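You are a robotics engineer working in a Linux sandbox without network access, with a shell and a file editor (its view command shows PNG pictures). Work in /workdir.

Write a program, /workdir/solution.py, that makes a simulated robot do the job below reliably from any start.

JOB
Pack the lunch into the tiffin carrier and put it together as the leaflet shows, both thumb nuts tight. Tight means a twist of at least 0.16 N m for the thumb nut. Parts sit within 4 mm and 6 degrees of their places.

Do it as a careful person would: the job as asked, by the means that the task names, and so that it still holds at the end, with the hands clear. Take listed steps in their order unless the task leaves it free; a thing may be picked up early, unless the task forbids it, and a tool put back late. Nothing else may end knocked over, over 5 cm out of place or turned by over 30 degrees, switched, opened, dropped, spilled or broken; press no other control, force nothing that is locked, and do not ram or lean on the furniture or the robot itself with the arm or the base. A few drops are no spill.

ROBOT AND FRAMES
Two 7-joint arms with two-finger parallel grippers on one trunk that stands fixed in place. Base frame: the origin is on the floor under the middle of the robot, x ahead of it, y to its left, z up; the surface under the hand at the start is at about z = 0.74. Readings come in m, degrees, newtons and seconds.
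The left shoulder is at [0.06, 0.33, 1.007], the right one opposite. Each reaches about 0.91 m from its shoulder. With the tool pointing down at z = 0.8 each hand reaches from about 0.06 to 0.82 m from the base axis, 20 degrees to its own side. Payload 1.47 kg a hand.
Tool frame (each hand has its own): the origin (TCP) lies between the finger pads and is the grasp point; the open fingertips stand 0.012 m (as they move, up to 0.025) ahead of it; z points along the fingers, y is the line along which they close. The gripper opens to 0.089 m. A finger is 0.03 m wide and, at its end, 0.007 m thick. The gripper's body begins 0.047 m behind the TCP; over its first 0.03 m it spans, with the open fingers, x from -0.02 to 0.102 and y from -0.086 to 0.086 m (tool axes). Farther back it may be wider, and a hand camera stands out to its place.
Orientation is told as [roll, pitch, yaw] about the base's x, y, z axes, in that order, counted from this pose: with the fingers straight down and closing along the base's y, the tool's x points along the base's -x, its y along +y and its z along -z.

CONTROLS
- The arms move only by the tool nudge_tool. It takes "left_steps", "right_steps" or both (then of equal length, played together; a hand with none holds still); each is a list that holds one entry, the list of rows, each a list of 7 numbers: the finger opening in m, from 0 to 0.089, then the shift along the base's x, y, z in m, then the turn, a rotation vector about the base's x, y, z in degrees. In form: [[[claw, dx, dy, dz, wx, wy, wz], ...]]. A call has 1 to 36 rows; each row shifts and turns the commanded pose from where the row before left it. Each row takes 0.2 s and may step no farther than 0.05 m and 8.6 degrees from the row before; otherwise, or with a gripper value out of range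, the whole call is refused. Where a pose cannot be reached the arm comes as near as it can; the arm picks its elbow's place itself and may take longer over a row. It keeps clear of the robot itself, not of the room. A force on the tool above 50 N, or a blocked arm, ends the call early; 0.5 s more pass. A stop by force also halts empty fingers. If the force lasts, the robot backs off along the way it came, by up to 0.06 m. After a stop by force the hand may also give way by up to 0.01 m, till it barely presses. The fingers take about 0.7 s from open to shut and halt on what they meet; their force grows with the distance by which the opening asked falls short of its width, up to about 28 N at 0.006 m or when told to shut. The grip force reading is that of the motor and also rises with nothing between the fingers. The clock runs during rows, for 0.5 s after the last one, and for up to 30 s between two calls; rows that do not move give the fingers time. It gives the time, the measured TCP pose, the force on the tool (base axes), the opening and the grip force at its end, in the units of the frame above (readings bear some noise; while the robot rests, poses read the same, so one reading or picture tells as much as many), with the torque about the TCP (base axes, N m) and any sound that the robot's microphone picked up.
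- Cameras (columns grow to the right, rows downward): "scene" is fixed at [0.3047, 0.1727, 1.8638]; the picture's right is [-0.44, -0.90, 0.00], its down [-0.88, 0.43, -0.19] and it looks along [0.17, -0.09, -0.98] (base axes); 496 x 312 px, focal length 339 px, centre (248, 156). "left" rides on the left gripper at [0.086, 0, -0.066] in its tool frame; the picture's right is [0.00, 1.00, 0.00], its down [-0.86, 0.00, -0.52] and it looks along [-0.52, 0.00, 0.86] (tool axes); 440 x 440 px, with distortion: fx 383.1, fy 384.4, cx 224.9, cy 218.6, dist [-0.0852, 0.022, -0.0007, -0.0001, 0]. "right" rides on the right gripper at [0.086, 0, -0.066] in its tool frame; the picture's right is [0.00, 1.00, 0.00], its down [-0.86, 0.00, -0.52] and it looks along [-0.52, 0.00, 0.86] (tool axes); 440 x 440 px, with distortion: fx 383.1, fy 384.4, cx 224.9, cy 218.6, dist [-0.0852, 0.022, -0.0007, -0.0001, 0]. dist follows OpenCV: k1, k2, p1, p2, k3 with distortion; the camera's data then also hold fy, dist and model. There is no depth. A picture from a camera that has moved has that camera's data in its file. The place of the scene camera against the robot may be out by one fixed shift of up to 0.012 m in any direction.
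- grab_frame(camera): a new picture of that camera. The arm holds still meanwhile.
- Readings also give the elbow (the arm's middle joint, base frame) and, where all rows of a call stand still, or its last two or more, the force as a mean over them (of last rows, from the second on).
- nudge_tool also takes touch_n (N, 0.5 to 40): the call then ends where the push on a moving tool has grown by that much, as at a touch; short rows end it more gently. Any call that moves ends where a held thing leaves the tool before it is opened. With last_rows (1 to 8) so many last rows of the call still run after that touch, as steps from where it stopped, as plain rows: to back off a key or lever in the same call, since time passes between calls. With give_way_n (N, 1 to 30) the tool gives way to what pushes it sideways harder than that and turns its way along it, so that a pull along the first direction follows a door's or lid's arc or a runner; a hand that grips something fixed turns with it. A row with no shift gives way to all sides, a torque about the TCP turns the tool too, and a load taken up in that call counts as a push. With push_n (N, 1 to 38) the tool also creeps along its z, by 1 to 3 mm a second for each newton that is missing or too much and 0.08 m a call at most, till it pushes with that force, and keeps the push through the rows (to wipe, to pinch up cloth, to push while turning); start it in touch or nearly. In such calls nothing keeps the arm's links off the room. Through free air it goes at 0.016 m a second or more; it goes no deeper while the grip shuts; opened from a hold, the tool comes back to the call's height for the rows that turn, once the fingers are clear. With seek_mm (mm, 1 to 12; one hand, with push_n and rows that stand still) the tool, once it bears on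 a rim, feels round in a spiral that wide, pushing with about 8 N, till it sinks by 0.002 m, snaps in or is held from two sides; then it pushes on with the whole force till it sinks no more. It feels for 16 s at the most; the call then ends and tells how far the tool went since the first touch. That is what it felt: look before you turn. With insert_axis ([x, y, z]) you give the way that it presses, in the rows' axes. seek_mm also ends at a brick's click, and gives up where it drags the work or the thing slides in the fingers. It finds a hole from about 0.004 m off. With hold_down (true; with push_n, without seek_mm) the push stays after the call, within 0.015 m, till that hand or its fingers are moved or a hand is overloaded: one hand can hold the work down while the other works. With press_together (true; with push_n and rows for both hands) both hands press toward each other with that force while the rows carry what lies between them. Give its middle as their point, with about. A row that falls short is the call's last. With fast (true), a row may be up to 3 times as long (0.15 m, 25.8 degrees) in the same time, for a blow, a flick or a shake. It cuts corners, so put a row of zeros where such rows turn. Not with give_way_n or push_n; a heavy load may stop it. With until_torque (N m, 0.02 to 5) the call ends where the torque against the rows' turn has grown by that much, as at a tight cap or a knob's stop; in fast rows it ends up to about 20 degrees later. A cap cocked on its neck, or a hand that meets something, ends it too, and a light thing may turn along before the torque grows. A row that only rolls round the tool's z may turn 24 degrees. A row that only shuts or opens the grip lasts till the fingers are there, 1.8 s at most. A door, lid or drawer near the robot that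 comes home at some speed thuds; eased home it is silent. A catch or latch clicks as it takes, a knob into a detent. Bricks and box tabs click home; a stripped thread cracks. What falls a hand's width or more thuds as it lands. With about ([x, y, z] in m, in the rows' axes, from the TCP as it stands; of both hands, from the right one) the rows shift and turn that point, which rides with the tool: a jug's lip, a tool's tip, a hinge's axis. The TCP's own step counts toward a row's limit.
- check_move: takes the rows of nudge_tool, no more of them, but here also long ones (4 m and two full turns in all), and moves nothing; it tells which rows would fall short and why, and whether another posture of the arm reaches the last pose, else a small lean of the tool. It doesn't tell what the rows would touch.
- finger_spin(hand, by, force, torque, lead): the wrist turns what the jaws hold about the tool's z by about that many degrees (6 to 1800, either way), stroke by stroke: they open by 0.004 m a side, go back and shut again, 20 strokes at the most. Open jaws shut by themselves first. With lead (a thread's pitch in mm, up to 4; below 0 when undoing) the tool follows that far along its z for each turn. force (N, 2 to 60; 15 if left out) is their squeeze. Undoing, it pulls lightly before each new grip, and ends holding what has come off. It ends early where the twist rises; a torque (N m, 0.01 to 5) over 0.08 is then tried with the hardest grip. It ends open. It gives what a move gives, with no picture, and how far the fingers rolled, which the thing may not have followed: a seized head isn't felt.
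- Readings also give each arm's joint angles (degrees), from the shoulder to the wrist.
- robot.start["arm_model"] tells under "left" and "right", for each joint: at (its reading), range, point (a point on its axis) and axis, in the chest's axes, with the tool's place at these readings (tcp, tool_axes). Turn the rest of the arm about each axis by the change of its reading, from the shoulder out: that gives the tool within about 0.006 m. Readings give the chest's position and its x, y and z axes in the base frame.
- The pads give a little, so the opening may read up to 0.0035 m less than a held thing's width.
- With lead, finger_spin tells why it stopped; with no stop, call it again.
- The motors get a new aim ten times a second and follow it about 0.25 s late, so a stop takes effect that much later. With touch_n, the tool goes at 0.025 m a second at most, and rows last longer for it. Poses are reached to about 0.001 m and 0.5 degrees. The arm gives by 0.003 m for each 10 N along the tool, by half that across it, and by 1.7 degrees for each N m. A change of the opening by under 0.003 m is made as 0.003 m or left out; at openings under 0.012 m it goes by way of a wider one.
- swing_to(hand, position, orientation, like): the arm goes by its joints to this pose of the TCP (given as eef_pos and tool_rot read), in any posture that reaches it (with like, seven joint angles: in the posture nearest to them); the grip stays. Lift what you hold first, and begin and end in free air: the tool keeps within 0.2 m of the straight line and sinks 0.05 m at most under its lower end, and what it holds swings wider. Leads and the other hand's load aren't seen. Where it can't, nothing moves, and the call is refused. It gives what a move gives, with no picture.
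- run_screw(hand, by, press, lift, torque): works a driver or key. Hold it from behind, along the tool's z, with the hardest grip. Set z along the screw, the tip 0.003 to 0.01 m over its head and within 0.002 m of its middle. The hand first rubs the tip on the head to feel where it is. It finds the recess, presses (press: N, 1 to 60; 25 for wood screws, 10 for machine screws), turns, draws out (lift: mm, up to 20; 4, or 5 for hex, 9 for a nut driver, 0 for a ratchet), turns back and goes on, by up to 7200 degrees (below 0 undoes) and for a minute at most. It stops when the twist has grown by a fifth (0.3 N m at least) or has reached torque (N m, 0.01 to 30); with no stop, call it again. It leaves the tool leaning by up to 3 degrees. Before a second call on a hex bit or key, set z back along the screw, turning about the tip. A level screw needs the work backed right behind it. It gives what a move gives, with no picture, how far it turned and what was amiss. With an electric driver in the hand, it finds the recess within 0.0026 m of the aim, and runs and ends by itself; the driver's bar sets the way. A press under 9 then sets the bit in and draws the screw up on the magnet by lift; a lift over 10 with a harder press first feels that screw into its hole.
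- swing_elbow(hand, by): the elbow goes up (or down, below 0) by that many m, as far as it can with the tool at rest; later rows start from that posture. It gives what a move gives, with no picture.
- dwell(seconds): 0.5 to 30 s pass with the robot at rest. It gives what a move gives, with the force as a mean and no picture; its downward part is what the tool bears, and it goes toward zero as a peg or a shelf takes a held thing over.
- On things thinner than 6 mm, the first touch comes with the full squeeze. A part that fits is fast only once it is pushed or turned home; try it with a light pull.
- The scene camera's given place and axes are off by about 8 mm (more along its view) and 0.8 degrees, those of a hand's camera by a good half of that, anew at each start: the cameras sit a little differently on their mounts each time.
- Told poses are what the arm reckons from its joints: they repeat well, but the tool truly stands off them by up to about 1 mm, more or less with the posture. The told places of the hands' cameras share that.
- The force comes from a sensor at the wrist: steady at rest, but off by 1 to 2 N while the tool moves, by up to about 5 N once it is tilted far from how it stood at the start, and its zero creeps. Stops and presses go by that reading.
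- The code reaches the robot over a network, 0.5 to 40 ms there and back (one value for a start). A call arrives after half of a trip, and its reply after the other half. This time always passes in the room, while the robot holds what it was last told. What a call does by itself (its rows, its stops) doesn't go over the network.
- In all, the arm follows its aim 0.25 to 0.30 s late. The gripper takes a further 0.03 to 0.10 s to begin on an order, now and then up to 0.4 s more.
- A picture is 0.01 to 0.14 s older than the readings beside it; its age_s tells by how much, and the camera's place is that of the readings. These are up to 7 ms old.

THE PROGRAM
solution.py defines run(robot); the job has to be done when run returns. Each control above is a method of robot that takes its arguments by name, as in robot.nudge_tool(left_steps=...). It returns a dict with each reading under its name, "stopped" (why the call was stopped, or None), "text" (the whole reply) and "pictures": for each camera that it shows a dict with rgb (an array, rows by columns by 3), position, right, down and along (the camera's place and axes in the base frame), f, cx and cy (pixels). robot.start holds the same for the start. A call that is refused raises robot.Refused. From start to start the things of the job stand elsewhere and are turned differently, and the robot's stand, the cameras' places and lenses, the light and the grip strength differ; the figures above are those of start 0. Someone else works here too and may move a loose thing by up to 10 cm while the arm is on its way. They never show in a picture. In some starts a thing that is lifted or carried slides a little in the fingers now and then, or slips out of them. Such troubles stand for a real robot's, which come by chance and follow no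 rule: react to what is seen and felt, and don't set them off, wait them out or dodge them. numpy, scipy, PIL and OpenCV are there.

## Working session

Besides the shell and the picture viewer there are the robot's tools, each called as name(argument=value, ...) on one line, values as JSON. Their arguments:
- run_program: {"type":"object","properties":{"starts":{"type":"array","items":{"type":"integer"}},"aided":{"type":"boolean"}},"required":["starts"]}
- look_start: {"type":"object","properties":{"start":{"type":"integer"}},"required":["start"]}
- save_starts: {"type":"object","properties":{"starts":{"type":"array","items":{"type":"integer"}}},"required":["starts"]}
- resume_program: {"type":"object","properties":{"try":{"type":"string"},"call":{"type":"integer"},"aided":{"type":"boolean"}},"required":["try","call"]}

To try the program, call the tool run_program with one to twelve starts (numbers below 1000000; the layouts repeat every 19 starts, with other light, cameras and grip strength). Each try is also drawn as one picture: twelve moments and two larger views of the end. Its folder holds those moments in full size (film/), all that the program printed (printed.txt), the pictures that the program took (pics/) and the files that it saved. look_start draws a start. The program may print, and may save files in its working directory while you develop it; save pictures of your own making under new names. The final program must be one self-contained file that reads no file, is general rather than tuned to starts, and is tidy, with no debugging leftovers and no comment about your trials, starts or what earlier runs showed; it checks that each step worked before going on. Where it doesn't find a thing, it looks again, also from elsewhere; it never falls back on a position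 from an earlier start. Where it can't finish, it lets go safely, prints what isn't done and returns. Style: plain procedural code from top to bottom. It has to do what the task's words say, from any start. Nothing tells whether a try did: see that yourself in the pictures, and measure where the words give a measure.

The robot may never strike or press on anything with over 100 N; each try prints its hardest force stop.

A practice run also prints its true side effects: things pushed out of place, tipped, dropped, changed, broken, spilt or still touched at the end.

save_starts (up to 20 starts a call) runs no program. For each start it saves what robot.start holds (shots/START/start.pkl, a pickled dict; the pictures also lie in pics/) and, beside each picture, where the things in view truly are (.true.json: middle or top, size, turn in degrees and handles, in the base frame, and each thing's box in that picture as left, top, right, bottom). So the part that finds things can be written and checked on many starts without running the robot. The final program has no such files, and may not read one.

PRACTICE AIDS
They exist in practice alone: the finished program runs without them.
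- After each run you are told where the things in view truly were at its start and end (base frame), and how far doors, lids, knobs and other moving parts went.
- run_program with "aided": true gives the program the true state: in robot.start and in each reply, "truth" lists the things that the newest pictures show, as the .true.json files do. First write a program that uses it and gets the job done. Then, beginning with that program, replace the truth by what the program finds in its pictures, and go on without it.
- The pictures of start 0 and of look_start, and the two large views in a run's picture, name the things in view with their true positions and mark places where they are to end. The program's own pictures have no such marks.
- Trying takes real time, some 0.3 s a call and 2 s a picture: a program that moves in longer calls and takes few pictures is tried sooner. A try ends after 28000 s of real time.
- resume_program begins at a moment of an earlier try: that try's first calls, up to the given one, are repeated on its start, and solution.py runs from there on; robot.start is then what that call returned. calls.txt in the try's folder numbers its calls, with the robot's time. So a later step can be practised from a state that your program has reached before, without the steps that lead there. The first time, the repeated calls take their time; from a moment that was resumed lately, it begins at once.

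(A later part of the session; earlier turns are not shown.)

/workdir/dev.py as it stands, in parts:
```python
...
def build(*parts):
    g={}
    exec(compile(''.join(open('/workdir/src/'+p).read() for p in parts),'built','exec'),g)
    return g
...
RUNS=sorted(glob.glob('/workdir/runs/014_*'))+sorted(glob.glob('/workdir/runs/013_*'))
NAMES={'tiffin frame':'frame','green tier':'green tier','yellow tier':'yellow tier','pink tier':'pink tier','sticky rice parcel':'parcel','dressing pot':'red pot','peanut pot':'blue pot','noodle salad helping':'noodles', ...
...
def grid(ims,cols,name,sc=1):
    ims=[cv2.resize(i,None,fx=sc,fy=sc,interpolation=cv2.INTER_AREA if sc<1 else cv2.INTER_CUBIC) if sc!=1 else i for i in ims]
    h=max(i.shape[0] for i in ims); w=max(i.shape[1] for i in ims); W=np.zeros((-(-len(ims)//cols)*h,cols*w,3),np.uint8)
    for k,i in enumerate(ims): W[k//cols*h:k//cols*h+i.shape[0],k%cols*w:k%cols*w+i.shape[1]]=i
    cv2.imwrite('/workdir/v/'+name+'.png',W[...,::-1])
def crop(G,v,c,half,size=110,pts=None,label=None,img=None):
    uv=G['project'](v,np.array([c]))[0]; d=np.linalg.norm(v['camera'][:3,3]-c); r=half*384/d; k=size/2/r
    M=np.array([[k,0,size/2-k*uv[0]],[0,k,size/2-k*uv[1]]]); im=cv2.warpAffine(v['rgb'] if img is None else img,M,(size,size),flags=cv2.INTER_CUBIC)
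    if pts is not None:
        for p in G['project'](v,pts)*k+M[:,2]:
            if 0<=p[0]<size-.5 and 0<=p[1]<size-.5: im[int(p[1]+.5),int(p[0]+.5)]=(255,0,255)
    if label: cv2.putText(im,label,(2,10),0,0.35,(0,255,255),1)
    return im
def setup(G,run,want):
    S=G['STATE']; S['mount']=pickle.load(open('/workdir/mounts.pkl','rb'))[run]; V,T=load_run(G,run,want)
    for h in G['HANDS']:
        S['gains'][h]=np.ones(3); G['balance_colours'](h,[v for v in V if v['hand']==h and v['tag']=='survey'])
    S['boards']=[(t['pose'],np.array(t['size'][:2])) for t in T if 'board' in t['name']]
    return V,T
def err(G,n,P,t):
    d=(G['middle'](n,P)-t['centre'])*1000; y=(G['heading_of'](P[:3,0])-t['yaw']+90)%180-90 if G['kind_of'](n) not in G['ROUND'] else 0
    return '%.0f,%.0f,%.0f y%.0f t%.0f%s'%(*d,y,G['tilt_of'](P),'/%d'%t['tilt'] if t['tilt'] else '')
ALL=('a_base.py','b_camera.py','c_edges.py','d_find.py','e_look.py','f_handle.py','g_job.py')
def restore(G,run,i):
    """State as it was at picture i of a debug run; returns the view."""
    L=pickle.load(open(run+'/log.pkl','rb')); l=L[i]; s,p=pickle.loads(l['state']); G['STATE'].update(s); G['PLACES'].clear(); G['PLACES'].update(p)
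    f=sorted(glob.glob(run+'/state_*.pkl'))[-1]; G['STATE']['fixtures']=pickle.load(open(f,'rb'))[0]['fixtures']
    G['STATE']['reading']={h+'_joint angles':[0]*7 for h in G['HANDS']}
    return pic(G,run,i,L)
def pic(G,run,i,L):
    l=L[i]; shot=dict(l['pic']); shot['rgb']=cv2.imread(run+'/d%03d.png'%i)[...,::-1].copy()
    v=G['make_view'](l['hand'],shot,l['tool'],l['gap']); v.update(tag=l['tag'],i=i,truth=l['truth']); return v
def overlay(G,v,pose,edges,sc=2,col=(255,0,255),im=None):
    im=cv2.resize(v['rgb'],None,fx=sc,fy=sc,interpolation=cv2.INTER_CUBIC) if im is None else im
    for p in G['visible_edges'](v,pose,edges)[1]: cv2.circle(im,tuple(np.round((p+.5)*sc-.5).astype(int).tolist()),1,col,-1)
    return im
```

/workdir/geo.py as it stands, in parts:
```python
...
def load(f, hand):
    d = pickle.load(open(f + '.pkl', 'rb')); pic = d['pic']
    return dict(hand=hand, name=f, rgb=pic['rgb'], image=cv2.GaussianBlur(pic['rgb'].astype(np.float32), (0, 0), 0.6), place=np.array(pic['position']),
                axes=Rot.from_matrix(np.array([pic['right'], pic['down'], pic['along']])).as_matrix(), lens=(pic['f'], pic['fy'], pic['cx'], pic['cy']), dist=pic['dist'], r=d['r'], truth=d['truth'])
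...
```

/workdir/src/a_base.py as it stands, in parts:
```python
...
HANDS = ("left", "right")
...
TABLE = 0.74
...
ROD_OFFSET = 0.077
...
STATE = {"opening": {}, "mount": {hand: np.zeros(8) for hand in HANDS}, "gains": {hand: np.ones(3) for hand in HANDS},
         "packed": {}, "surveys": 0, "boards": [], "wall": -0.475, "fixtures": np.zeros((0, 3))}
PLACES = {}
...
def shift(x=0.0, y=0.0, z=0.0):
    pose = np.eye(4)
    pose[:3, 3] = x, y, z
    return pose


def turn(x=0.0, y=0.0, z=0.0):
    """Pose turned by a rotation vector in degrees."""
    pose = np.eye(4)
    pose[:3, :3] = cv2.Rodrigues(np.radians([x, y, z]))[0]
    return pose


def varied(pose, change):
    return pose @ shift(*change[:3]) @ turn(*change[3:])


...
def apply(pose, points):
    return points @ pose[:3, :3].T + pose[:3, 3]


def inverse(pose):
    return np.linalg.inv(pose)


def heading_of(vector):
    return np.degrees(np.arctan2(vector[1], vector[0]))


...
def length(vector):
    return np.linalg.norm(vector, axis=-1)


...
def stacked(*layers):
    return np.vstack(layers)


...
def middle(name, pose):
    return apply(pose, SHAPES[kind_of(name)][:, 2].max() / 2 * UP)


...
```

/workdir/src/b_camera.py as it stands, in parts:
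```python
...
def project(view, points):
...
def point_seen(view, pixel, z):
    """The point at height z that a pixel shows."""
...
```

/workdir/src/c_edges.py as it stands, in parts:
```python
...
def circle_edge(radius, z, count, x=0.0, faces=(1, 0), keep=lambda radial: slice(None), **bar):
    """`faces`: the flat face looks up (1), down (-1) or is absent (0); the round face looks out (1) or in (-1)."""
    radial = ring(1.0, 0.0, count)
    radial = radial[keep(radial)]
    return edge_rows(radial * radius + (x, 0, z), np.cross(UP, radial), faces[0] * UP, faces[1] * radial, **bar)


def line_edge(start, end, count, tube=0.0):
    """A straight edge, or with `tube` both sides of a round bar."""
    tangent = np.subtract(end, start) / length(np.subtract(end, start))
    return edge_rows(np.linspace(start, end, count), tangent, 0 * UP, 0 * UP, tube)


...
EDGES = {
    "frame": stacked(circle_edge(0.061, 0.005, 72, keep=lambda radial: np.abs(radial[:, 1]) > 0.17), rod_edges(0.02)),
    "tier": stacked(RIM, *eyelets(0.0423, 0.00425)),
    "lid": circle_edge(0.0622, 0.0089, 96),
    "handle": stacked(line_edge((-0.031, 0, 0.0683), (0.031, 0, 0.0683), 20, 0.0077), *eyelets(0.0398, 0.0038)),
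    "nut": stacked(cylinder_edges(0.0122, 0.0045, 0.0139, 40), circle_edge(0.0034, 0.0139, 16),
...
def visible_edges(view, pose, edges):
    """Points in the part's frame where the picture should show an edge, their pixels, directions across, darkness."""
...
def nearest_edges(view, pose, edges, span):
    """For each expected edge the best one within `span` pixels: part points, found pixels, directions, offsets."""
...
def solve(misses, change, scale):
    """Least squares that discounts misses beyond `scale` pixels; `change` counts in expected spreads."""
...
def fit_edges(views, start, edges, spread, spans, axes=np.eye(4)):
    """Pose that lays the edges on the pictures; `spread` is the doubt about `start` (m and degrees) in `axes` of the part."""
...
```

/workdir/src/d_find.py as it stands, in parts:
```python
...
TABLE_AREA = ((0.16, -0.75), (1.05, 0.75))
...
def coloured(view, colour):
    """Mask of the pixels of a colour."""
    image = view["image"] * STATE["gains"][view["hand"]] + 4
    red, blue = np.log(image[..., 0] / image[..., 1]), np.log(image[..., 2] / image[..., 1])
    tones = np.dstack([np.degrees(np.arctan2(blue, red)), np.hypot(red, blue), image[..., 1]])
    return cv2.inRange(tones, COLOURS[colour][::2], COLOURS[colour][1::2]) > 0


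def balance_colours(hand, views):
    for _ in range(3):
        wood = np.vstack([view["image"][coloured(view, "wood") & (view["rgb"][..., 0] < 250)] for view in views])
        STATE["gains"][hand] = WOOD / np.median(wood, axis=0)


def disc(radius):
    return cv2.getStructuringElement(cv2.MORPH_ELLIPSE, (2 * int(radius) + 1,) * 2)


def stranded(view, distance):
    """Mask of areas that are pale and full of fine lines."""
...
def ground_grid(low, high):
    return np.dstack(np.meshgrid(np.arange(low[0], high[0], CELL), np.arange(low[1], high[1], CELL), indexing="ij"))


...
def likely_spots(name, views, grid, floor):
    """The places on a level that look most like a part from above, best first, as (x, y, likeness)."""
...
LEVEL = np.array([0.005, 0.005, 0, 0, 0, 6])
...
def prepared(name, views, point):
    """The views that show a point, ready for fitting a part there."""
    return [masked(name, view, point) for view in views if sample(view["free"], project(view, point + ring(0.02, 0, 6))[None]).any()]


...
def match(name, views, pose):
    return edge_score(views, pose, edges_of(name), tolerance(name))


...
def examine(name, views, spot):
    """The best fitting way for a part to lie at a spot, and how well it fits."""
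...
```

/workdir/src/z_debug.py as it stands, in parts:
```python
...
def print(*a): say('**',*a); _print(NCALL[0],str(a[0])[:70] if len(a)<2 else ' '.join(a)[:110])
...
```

View /workdir/v/a.png

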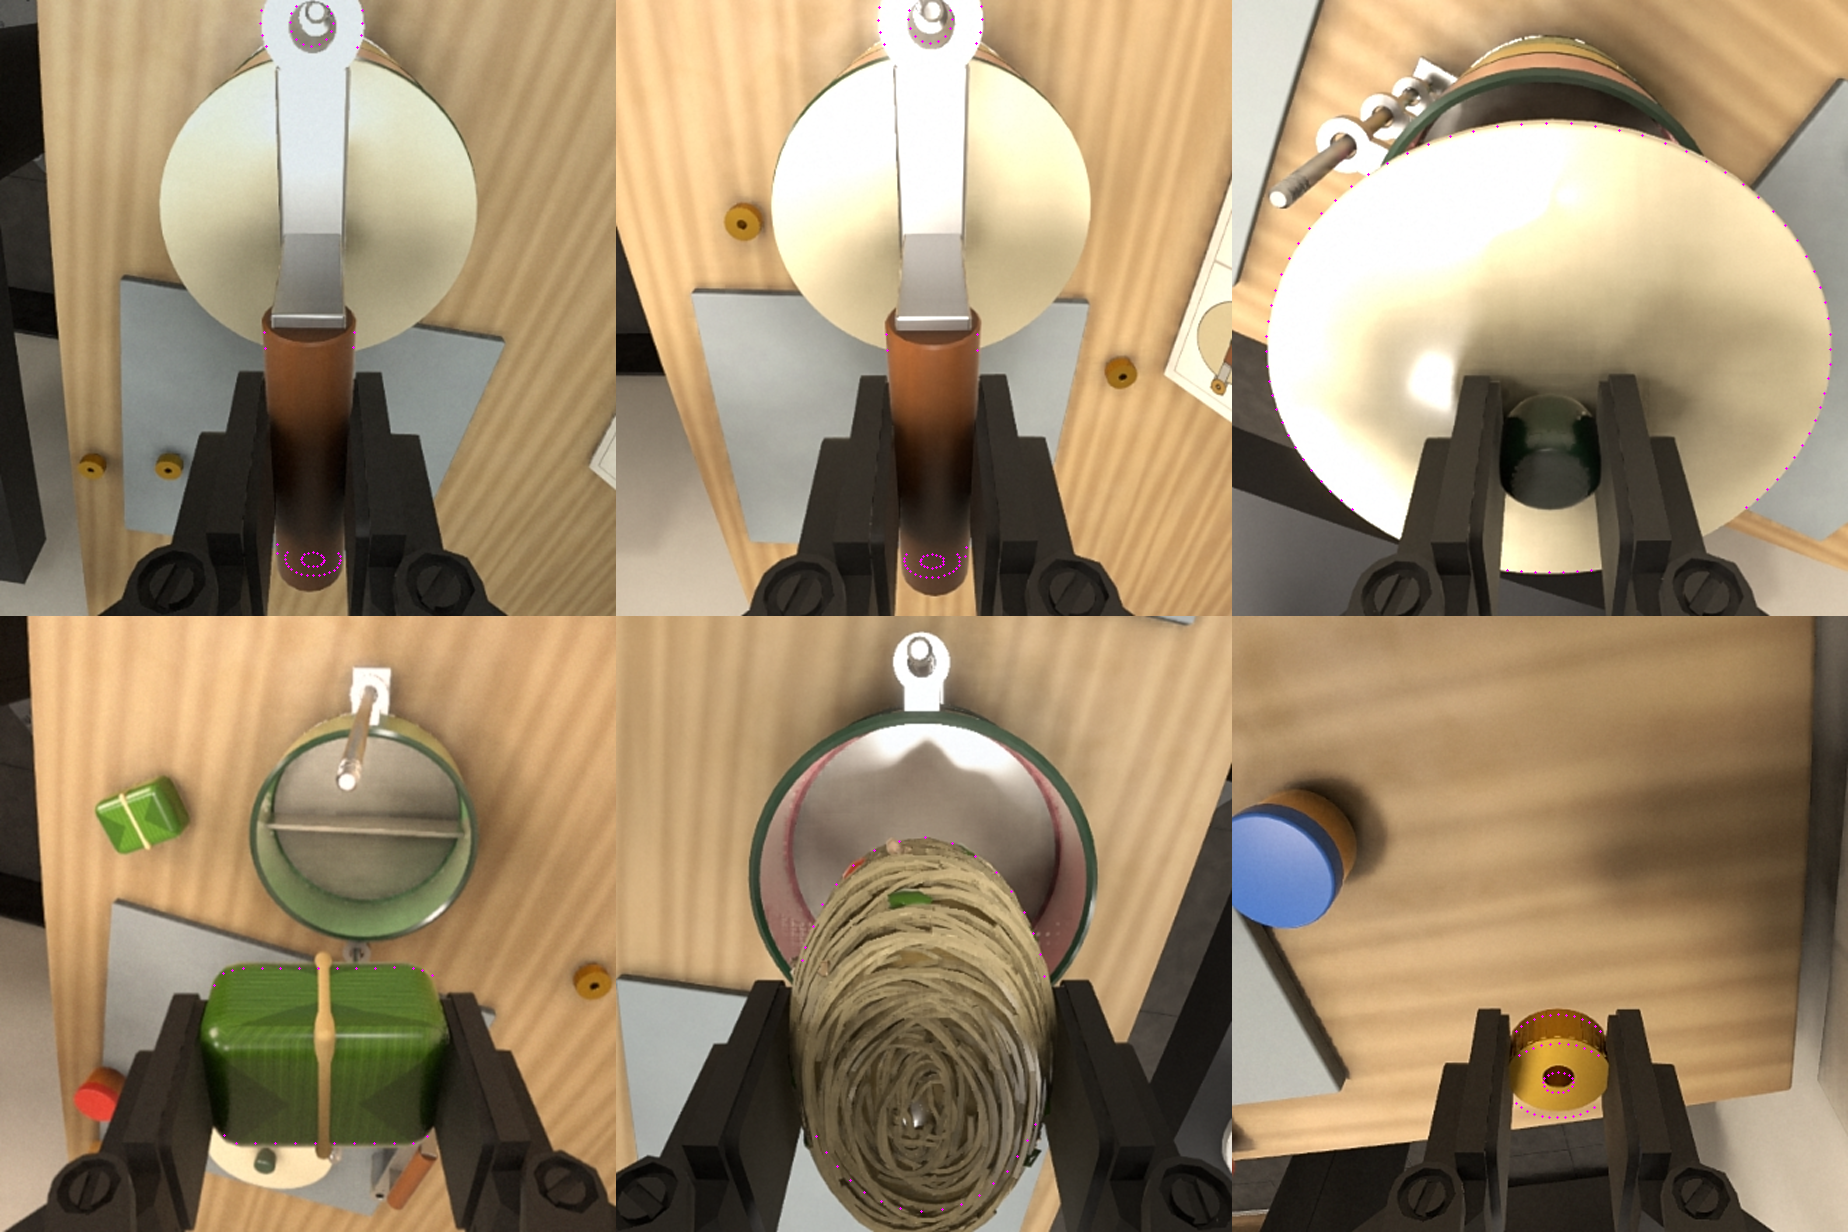

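View /workdir/v/b.png

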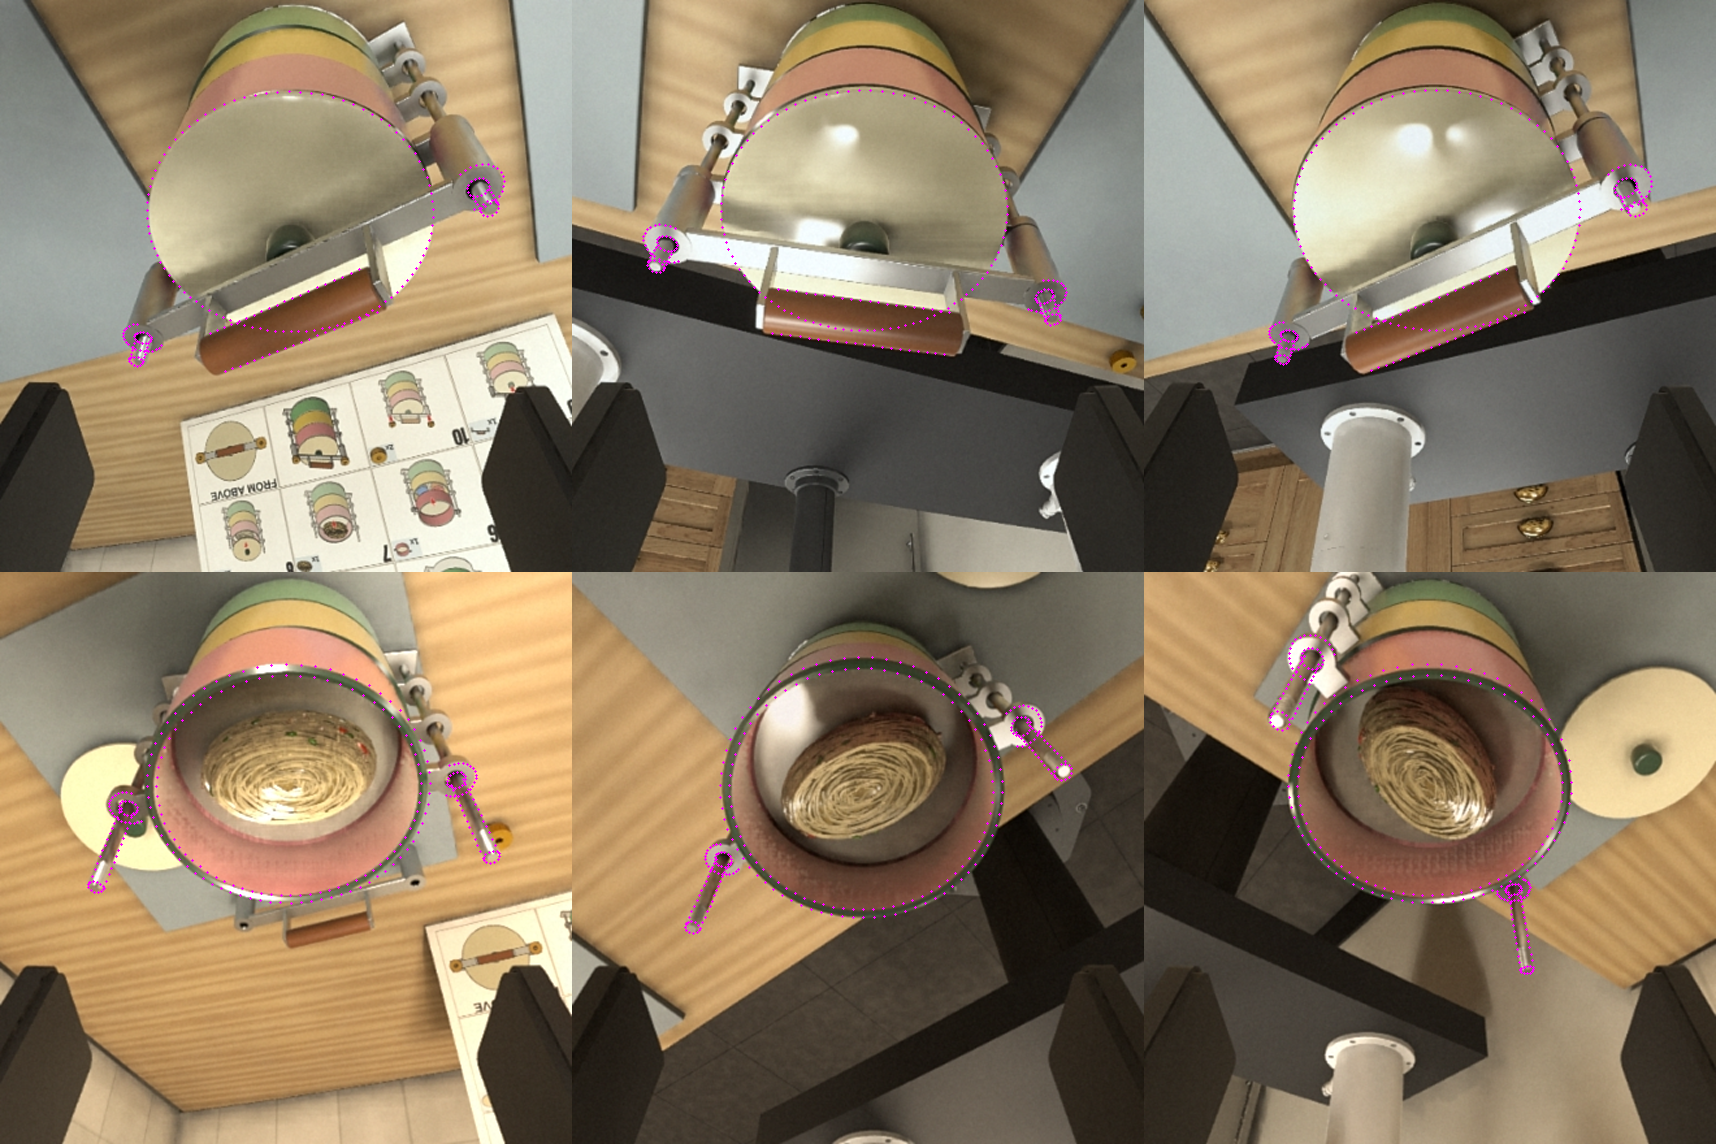

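```bash
cd /workdir && cat > t2.py <<'E'
from dev import *
G=build(*ALL); globals().update(G); np.set_printoptions(precision=2,suppress=True,linewidth=160)
def joint(D,model,p0,ps,S,zc):
    n=len(p0)
    def pose(k,x): return varied(D[k][1]@shift(z=zc),x[n+6*k:n+6+6*k]*S)@shift(z=-zc)
    x=np.zeros(n+6*len(D))
    def vis(v,P,e):
        toward=apply(inverse(P),v['camera'][:3,3])-e[:,:3]; toward/=length(toward)[:,None]; sw=np.cross(e[:,3:6],toward); return e[:,:3]+e[:,12:13]*sw/length(sw)[:,None]
    for span in (9,6,4,3,3):
        F=[]
        for k,(v,_) in enumerate(D):
            e=model(p0+ps*x[:n]); f=nearest_edges(v,pose(k,x),e,span); idx=[np.argmin(length(vis(v,pose(k,x),e)-q)) for q in f[0]]; F.append((np.array(idx),f))
        def mis(x):
            e=model(p0+ps*x[:n]); return np.concatenate([np.nan_to_num(((project(D[k][0],apply(pose(k,x),vis(D[k][0],pose(k,x),e)[idx]))-f[1])*f[2]).sum(1)) for k,(idx,f) in enumerate(F)])
        x=solve(mis,x,span/4)
    print(p0+ps*x[:n],np.median(np.abs(mis(x)))); print(x[n:].reshape(-1,6)*S*[1e3,1e3,1e3,1,1,1])
    return [overlay(G,D[k][0],pose(k,x),model(p0+ps*x[:n]),1.5) for k in range(len(D))]
if __name__=='__main__':
  D=[]
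  for run,i in (('016_start3',132),('016_start14',132)):
    v=restore(G,'runs/'+run,i); h=STATE['hold']; D.append((v,v['tool']@inverse(h['grip'])))
    P=D[-1][1]
    for px,z in (((222,228),.074),((222,166),.04),((197,100),.04),((222,244),.076)): print(px,apply(inverse(P),point_seen(v,px,P[2,3]+z)[None])*1e3)
  def model(p):
    p=p/1e3
    return stacked(circle_edge(p[0],.0398,24,ROD_OFFSET),circle_edge(p[1],.0398,40,ROD_OFFSET,keep=lambda r:r[:,0]>-0.5),
      *[line_edge((.04,s*p[2],.04),(.066,s*p[2],.04),12) for s in (1,-1)],line_edge((0,0,.0683),(.028,0,.0683),12,p[3]),
      line_edge((p[4],-.004,.0735),(p[4],.004,.0735),12),line_edge((p[5],-.005,.04),(p[5],.005,.04),8))
  ims=joint(D,model,np.array([3.9,9,6,7.7,31.5,35]),np.array([.3,.3,.5,.3,1,1.5]),np.array([.0003,.0005,.0001,.5,.3,.5]),.0683)
  ims=[i[:450,130:540] for i in ims]
  def lines(view,distance):
    pixel = distance / view["focal"][0]
    grey = cv2.GaussianBlur(view["image"][..., 1], (0, 0), 0.7)
    l = cv2.morphologyEx(grey, cv2.MORPH_BLACKHAT, disc(0.002 / pixel + 1)) > 0.0045 / distance * grey + 0.8
    return cv2.morphologyEx(cv2.morphologyEx(l.astype(np.uint8), cv2.MORPH_CLOSE, disc(0.005 / pixel)),cv2.MORPH_OPEN,disc(0.011/pixel))
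  for run,i in (('016_start12',121),('016_start3',114),('016_start14',114)):
    v=restore(G,'runs/'+run,i); P=PLACES['frame']@STATE['packed']['noodles']; c=middle('noodles',P); d=length(v['camera'][:3,3]-c)
    m=np.dstack([lines(v,d)*255,stranded(v,d)*255,coloured(v,'straw')*255]).astype(np.uint8)
    ims+=[crop(G,v,c,.07,410,apply(P,visible_edges(v,P,EDGES['noodles'])[0])),crop(G,v,c,.07,410,img=m)]
  grid(ims,4,'a')
E
python t2.py
```

```text
(222, 228) [[37.3  -0.51 74.2 ]]
(222, 166) [[37.21  0.14 40.2 ]]
(197, 100) [[56.42  6.83 40.3 ]]
(222, 244) [[34.47 -0.53 76.18]]
(222, 228) [[37.61  0.72 74.07]]
(222, 166) [[37.15  0.74 40.06]]
(197, 100) [[56.18  7.27 40.1 ]]
(222, 244) [[34.86  0.73 76.06]]
[ 4.17  9.15  6.18  7.78 33.06 37.62] 0.19448646131533953
[[-0.51  0.09 -0.02  0.05  0.38 -0.19]
 [-0.54 -0.2   0.02 -0.07  0.18  0.1 ]]
```

View /workdir/v/a.png

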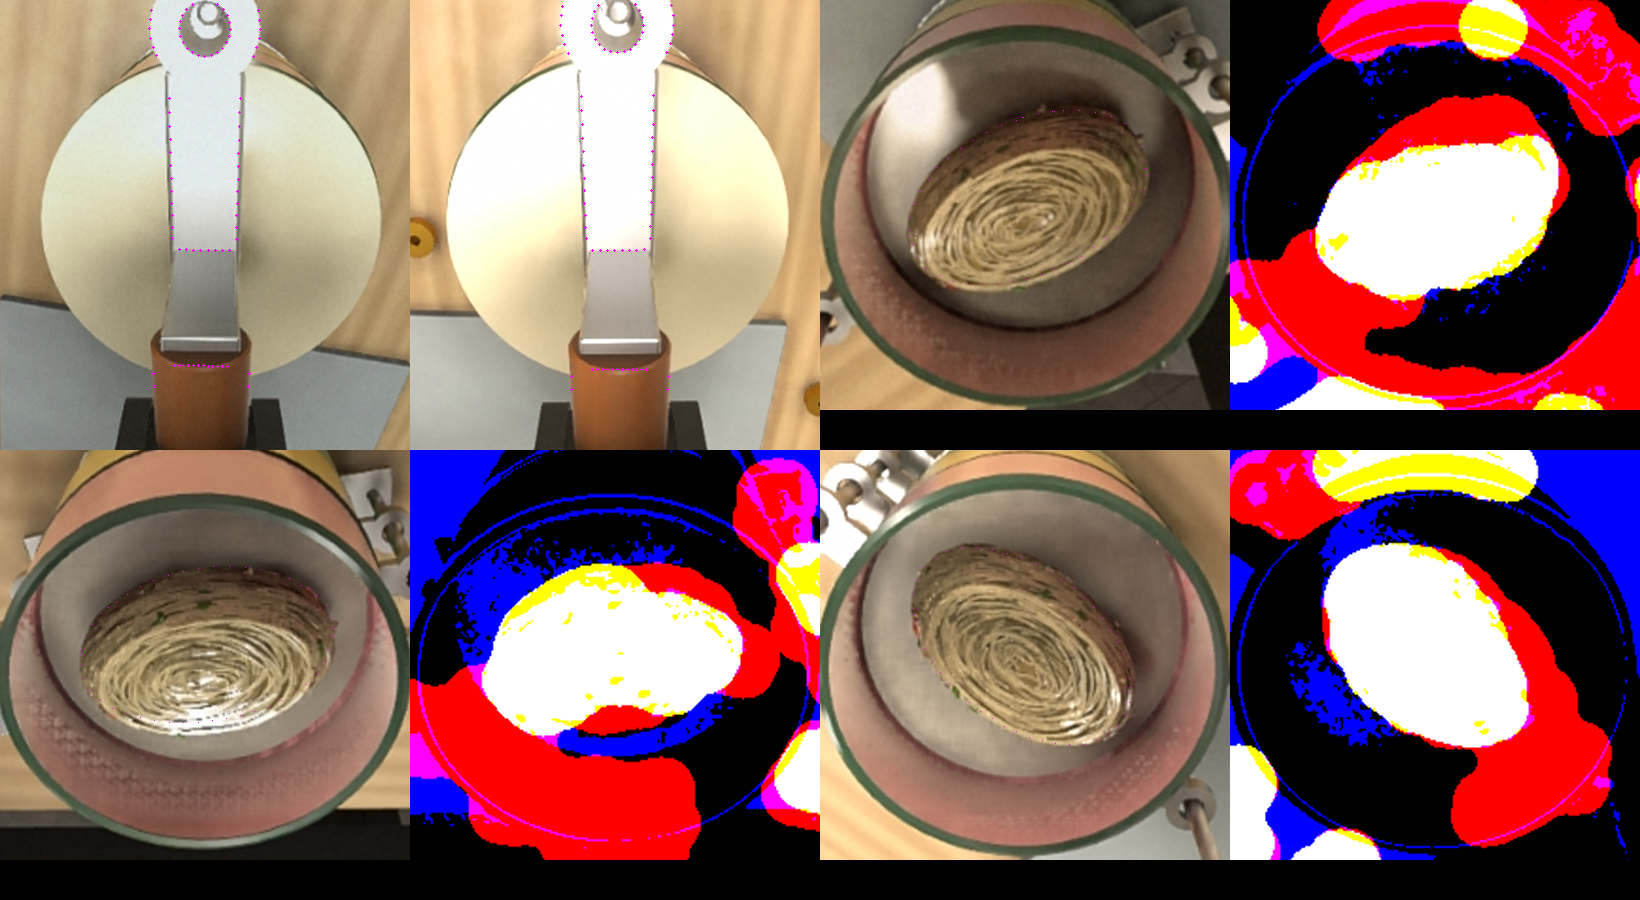

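```bash
cd /workdir && cat > t3.py <<'E'
from dev import *
G=build(*ALL); globals().update(G); np.set_printoptions(precision=2,suppress=True,linewidth=160)
ims=[]
for run,i0 in (('016_start12',120),('016_start3',113),('016_start14',113)):
    V=[restore(G,'runs/'+run,i) for i in range(i0,i0+3)]; P=PLACES['frame']@STATE['packed']['noodles']; c=middle('noodles',P)
    for v in V:
        im=cv2.GaussianBlur(v['image'],(0,0),1.2)*STATE['gains'][v['hand']]+4; r,b=np.log(im[...,0]/im[...,1]),np.log(im[...,2]/im[...,1]); hue=np.degrees(np.arctan2(b,r)); sat=np.hypot(r,b)
        m=np.dstack([np.clip(-b*500,0,255),np.clip((hue+100)*2.5,0,255),0*b]).astype(np.uint8)
        ims+=[crop(G,v,c,.07,260,img=m)]
    G['COLOURS']['tan']=(-110,-30,0.2,0.9,20,400)
    for tint in (('straw','strands'),('tan',),('tan','strands')):
        G['TINTS']['noodles']=tint; W=prepared('noodles',V,c); out=''
        for d in (shift(),shift(.006,0),shift(0,-.006),turn(z=10)):
            Q=fit_edges(W,P@d,EDGES['noodles'],LEVEL,(12,8,6,4,3)); m=inverse(P)@Q; out+=' | %s %.0f m%.2f'%(m[:2,3]*1e3,heading_of(m[:3,0]),match('noodles',W,Q))
        print(run,tint,out)
grid(ims,3,'a')
E
python t3.py
```

```text
016_start12 ('straw', 'strands')  | [-1.34 -3.47] -8 m0.52 | [-1.2  -3.46] -8 m0.52 | [-1.31 -3.49] -8 m0.52 | [ 0.64 -5.72] -0 m0.47Traceback (most recent call last):
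  File "/workdir/t3.py", line 14, in <module>
    Q=fit_edges(W,P@d,EDGES['noodles'],LEVEL,(12,8,6,4,3)); m=inverse(P)@Q; out+=' | %s %.0f m%.2f'%(m[:2,3]*1e3,heading_of(m[:3,0]),match('noodles',W,Q))
  File "built", line 590, in fit_edges
  File "built", line 566, in matched_edges
  File "built", line 553, in edge_support
  File "built", line 509, in contrast
    return umr_sum(a, axis, dtype, out, keepdims, initial, where)
numpy.exceptions.AxisError: axis 2 is out of bounds for array of dimension 2
```

View /workdir/v/a.png

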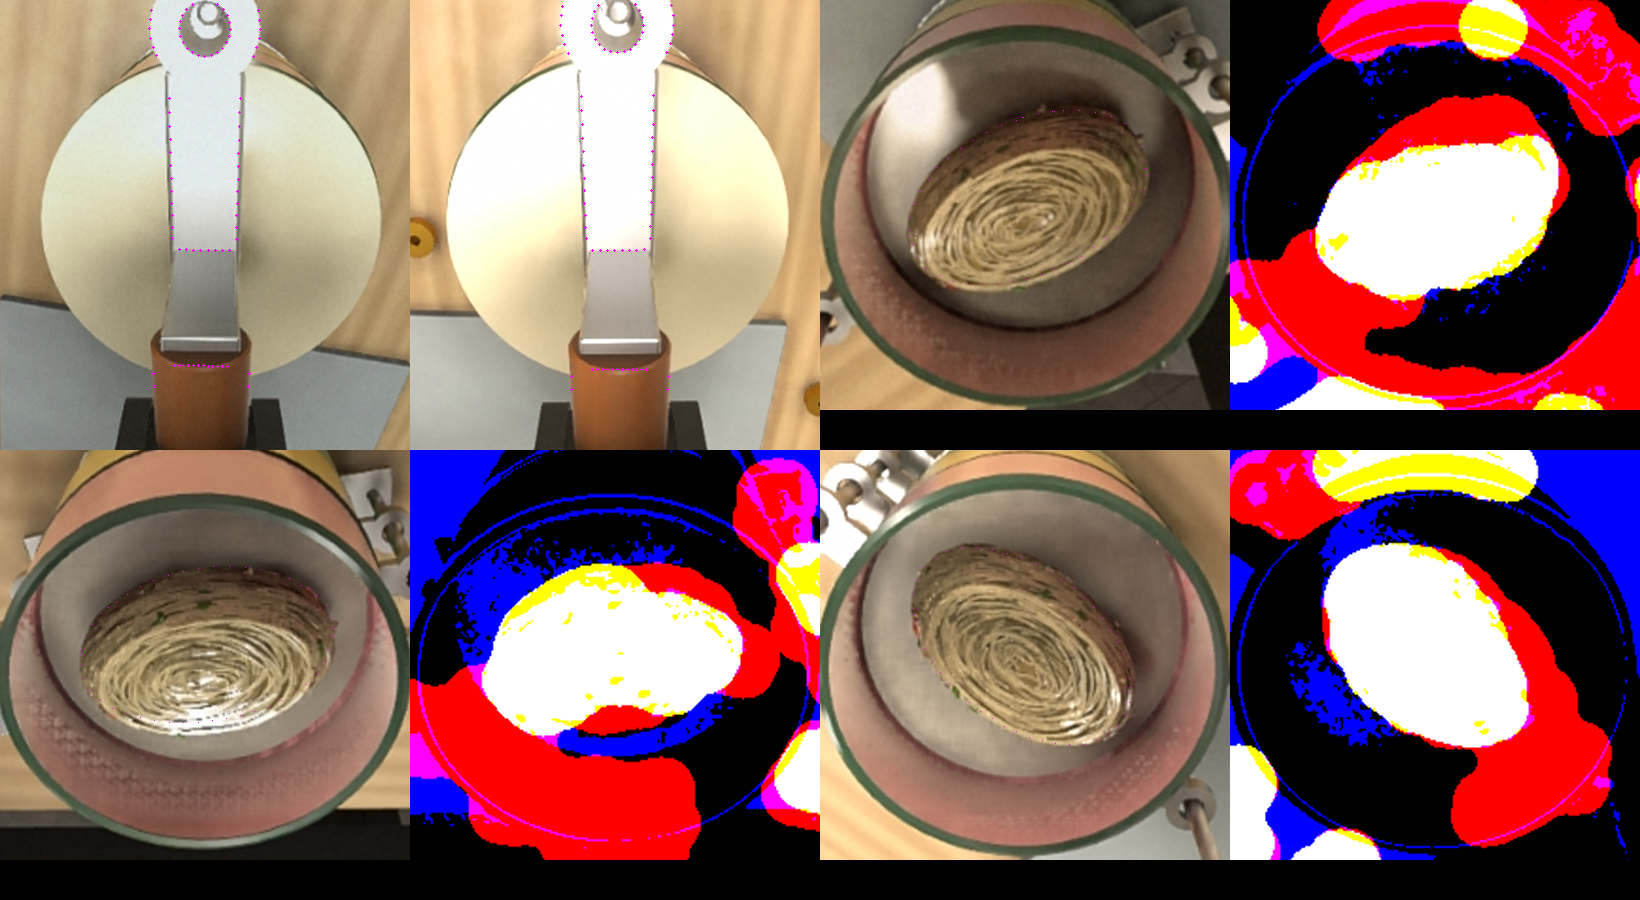

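```bash
cd /workdir && sed -i "s/('tan',),/('tan','tan'),/" t3.py && python t3.py
```

```text
016_start12 ('straw', 'strands')  | [-1.34 -3.47] -8 m0.52 | [-1.2  -3.46] -8 m0.52 | [-1.31 -3.49] -8 m0.52 | [ 0.64 -5.72] -0 m0.47
016_start12 ('tan', 'tan')  | [-0.07 -1.19] -3 m0.56 | [-0.08 -1.19] -3 m0.56 | [-0.07 -1.17] -3 m0.54 | [ 2.88 -3.  ] 5 m0.52
016_start12 ('tan', 'strands')  | [-0.24 -1.48] -3 m0.60 | [-0.52 -1.89] -4 m0.61 | [-0.57 -2.07] -4 m0.59 | [ 1.77 -2.43] 4 m0.61
016_start3 ('straw', 'strands')  | [-4.54 -2.12] -7 m0.47 | [ 0.41 -0.49] -6 m0.47 | [-3.28 -1.92] -6 m0.47 | [ 2.96 -1.3 ] 7 m0.41
016_start3 ('tan', 'tan')  | [0.95 0.4 ] -5 m0.53 | [1.87 0.78] -5 m0.56 | [ 0.52 -0.02] -6 m0.55 | [-1.99  1.06] 5 m0.49
016_start3 ('tan', 'strands')  | [0.81 0.51] -5 m0.54 | [1.33 0.69] -5 m0.58 | [-0.28 -0.85] -7 m0.53 | [ 2.7  -1.92] 7 m0.49
016_start14 ('straw', 'strands')  | [2.27 1.42] -6 m0.60 | [2.22 1.43] -6 m0.60 | [2.23 1.37] -6 m0.61 | [1.48 0.47] -2 m0.56
016_start14 ('tan', 'tan')  | [ 0.82 -0.54] -0 m0.66 | [ 0.84 -0.53] -0 m0.66 | [ 0.82 -0.54] -0 m0.66 | [ 0.79 -0.57] 0 m0.66
016_start14 ('tan', 'strands')  | [ 0.94 -0.25] -1 m0.73 | [ 0.95 -0.24] -1 m0.73 | [ 0.93 -0.26] -1 m0.72 | [ 0.82 -0.32] -1 m0.72
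```

View /workdir/v/a.png

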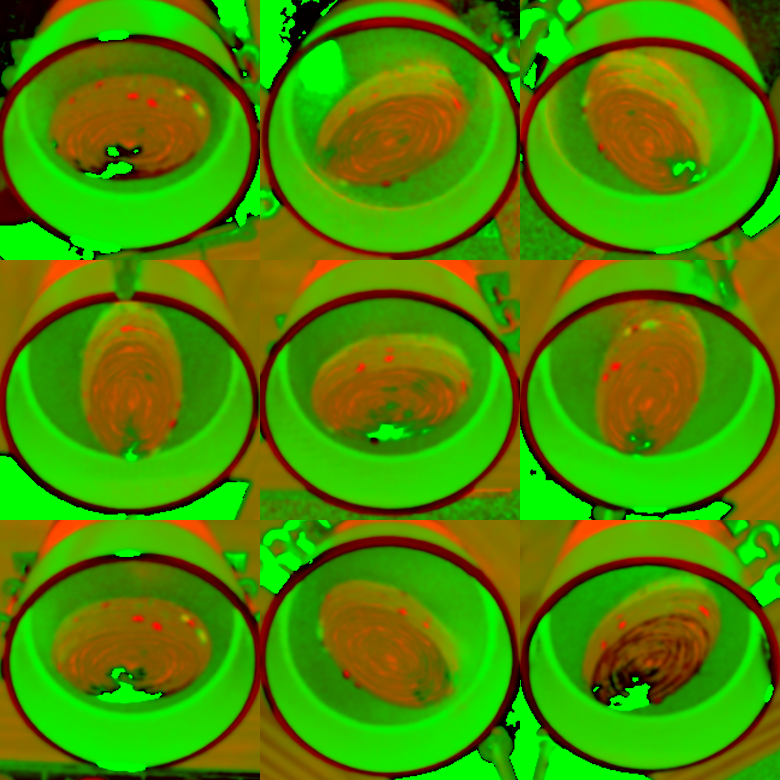

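```bash
cd /workdir && cat > t3.py <<'E'
from dev import *
G=build(*ALL); globals().update(G); np.set_printoptions(precision=2,suppress=True,linewidth=160)
G['COLOURS']['tan']=(-110,-30,0.2,0.9,20,400)
def test(V,t,lab):
    out=lab
    for tint in (('straw','strands'),('tan','strands')):
        G['TINTS']['noodles']=tint; c=np.array(t['centre']); P,s=examine('noodles',V,np.array([c[0]+.003,c[1],.75])); out+=' | %s m%.2f'%(err(G,'noodles',P,t),s)
    print(out)
for run in RUNS:
    V,T=setup(G,run,['survey','look nood','nood']); t=[t for t in T if t['name']=='noodles'][0]; test([v for v in V if v['tag']=='survey'],t,run[-11:])
for run in sorted(glob.glob('runs/016*')):
    L=pickle.load(open(run+'/log.pkl','rb')); I=[i for i,l in enumerate(L) if l['tag']=='look noodles']
    for i in I[::2]:
        V=[restore(G,run,k) for k in (i,i+1)]; test(V,[t for t in V[0]['truth'] if 'noodle' in t['name']][0],run[-11:]+' near')
run='runs/016_start6'; L=pickle.load(open(run+'/log.pkl','rb')); print([(i,l['tag'],l['hand'][0]) for i,l in enumerate(L[:60]) if l['tag']=='cal'])
restore(G,run,21); grid([pic(G,run,i,L)['rgb'] for i in list(range(21,29))+list(range(29,37,2))],6,'a',.6)
E
python t3.py
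```

```text
/014_start0 | 2,1,0 y3 t0 m0.71 | 0,-1,0 y-1 t0 m0.91
/014_start1 | 3,-0,0 y7 t0 m0.66 | -0,-2,0 y-0 t0 m0.73
014_start12 | 2,-1,0 y1 t0 m0.76 | 1,-1,0 y-0 t0 m0.93
014_start15 | 2,-0,0 y3 t0 m0.81 | 0,-1,0 y0 t0 m1.00
014_start23 | -1,1,0 y-3 t0 m0.76 | -0,-0,0 y0 t0 m0.98
014_start25 | -2,1,0 y-3 t0 m0.70 | -1,-0,0 y1 t0 m0.91
/014_start3 | 2,-0,0 y-1 t0 m0.78 | 0,-0,0 y-0 t0 m0.98
/014_start8 | 2,1,0 y-6 t0 m0.81 | 1,-0,0 y-2 t0 m0.93
/014_start9 | 1,2,0 y2 t0 m0.70 | 0,0,0 y-0 t0 m0.95
013_start11 | -1,2,0 y5 t0 m0.82 | 0,0,0 y-0 t0 m0.97
/013_start4 | 2,-0,0 y1 t0 m0.74 | 0,-0,0 y0 t0 m0.95
/013_start6 | -2,-1,0 y4 t0 m0.70 | -0,0,0 y1 t0 m0.97
016_start12 near | 2,-1,0 y0 t0 m0.58 | 1,-0,0 y1 t0 m0.81
016_start12 near | 1,-1,0 y-5 t0 m0.68 | 1,-0,0 y-2 t0 m0.71
016_start12 near | 2,0,0 y3 t0 m0.69 | 1,0,0 y3 t0 m0.72
016_start14 near | 2,-0,0 y1 t0 m0.57 | 1,-0,0 y2 t0 m0.81
/016_start3 near | 2,-2,0 y-5 t0 m0.70 | 1,-1,0 y-3 t0 m0.75
[(13, 'cal', 'l'), (14, 'cal', 'l'), (15, 'cal', 'l'), (16, 'cal', 'l'), (17, 'cal', 'l'), (18, 'cal', 'l'), (19, 'cal', 'l'), (20, 'cal', 'l'), (21, 'cal', 'r'), (22, 'cal', 'r'), (23, 'cal', 'r'), (24, 'cal', 'r'), (25, 'cal', 'r'), (26, 'cal', 'r'), (27, 'cal', 'r'), (28, 'cal', 'r'), (29, 'cal', 'r'), (30, 'cal', 'r'), (31, 'cal', 'r'), (32, 'cal', 'r'), (33, 'cal', 'r'), (34, 'cal', 'r'), (35, 'cal', 'r'), (36, 'cal', 'r'), (50, 'cal', 'r'), (51, 'cal', 'r'), (52, 'cal', 'r'), (53, 'cal', 'r'), (54, 'cal', 'r'), (55, 'cal', 'r'), (56, 'cal', 'r'), (57, 'cal', 'r')]
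```

View /workdir/v/a.png

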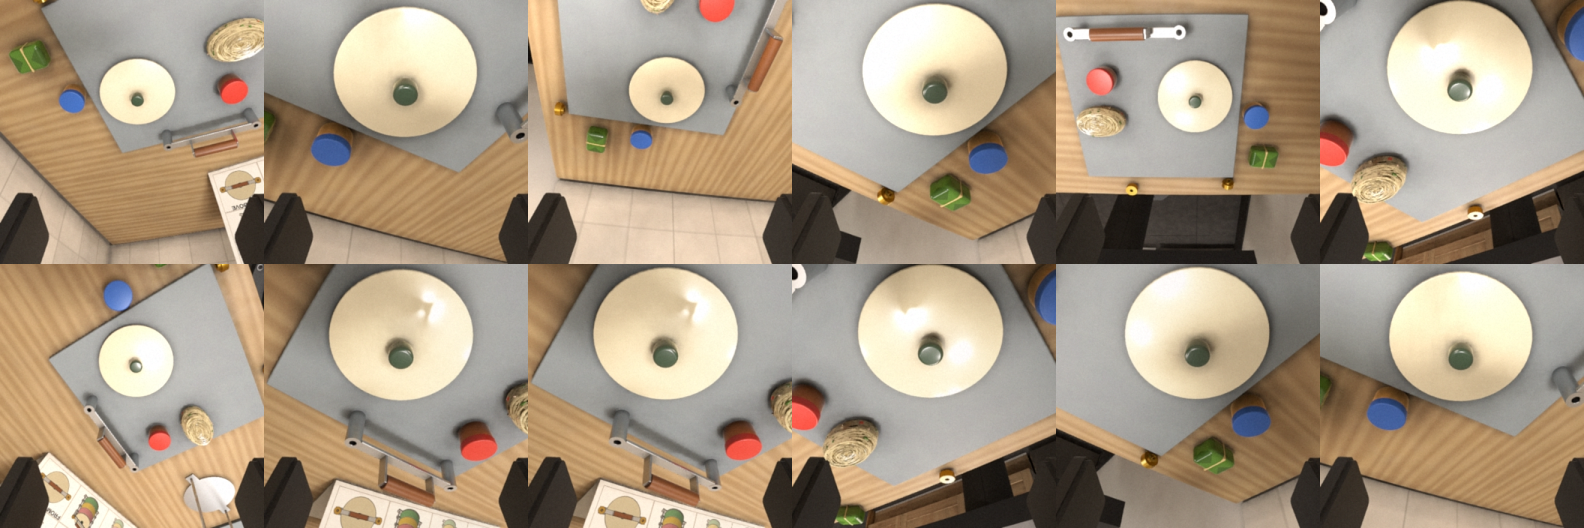

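```bash
cd /workdir && cat > t3.py <<'E'
from dev import *
G=build(*ALL); globals().update(G); np.set_printoptions(precision=2,suppress=True,linewidth=160)
g=ground_grid(*TABLE_AREA)
for run in sorted(glob.glob('runs/016*'))+RUNS[1:2]+RUNS[4:6]:
    L=pickle.load(open(run+'/log.pkl','rb')); STATE['mount']={h:np.zeros(8) for h in HANDS}; V=[pic(G,run,i,L) for i in range(13) if L[i]['tag']=='survey']; T={NAMES.get(t['name']):t for v in V for t in v['truth']}
    out=run[-11:]
    for h in HANDS:
        STATE['gains'][h]=np.ones(3); W=[v for v in V if v['hand']==h]; balance_colours(h,W); out+=' | '
        for n in ("green tier", "yellow tier", "pink tier", "lid"):
            for x,y,l in likely_spots(n,W,g,TABLE+.005)[:1]: out+=' %s %.2f%s'%(n[0],l,'' if n in T and length(np.array(T[n]['centre'][:2])-(x,y))<.02 else '!')
    print(out)
E
python t3.py
```

```text
/016_start0 |  g 1.50 y 0.96 p 1.22 l 0.60! |  g 0.31! y 0.46 p 0.29! l 1.02
016_start12 |  g 1.40 y 1.23 p 1.15 l 0.64! |  g 0.29! y 0.29! p 0.29! l 0.92
016_start14 |  g 1.29 y 0.96 p 1.14 l 0.52! |  g 0.32! y 0.43 p 0.28! l 0.86
/016_start3 |  g 1.40 y 1.34 p 1.19 l 0.62! |  g 0.38! y 0.38! p 0.38! l 0.89
/016_start4 |  g 1.22 y 0.97 p 1.08 l 0.57! |  g 0.32! y 0.32! p 0.34 l 0.90
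/016_start6 |  g 1.29 y 1.04 p 1.16 l 0.58! |  g 0.51! y 0.51! p 0.51! l 0.68!
/014_start1 |  g 1.34 y 0.91 p 1.12 l 0.55! |  g 0.76! y 0.76 p 0.63! l 1.22
014_start23 |  g 1.27 y 0.98 p 1.13 l 0.57! |  g 0.33! y 0.33! p 0.33! l 1.09
014_start25 |  g 1.26 y 0.94 p 1.17 l 0.64! |  g 0.37! y 0.37! p 0.37! l 1.13
```

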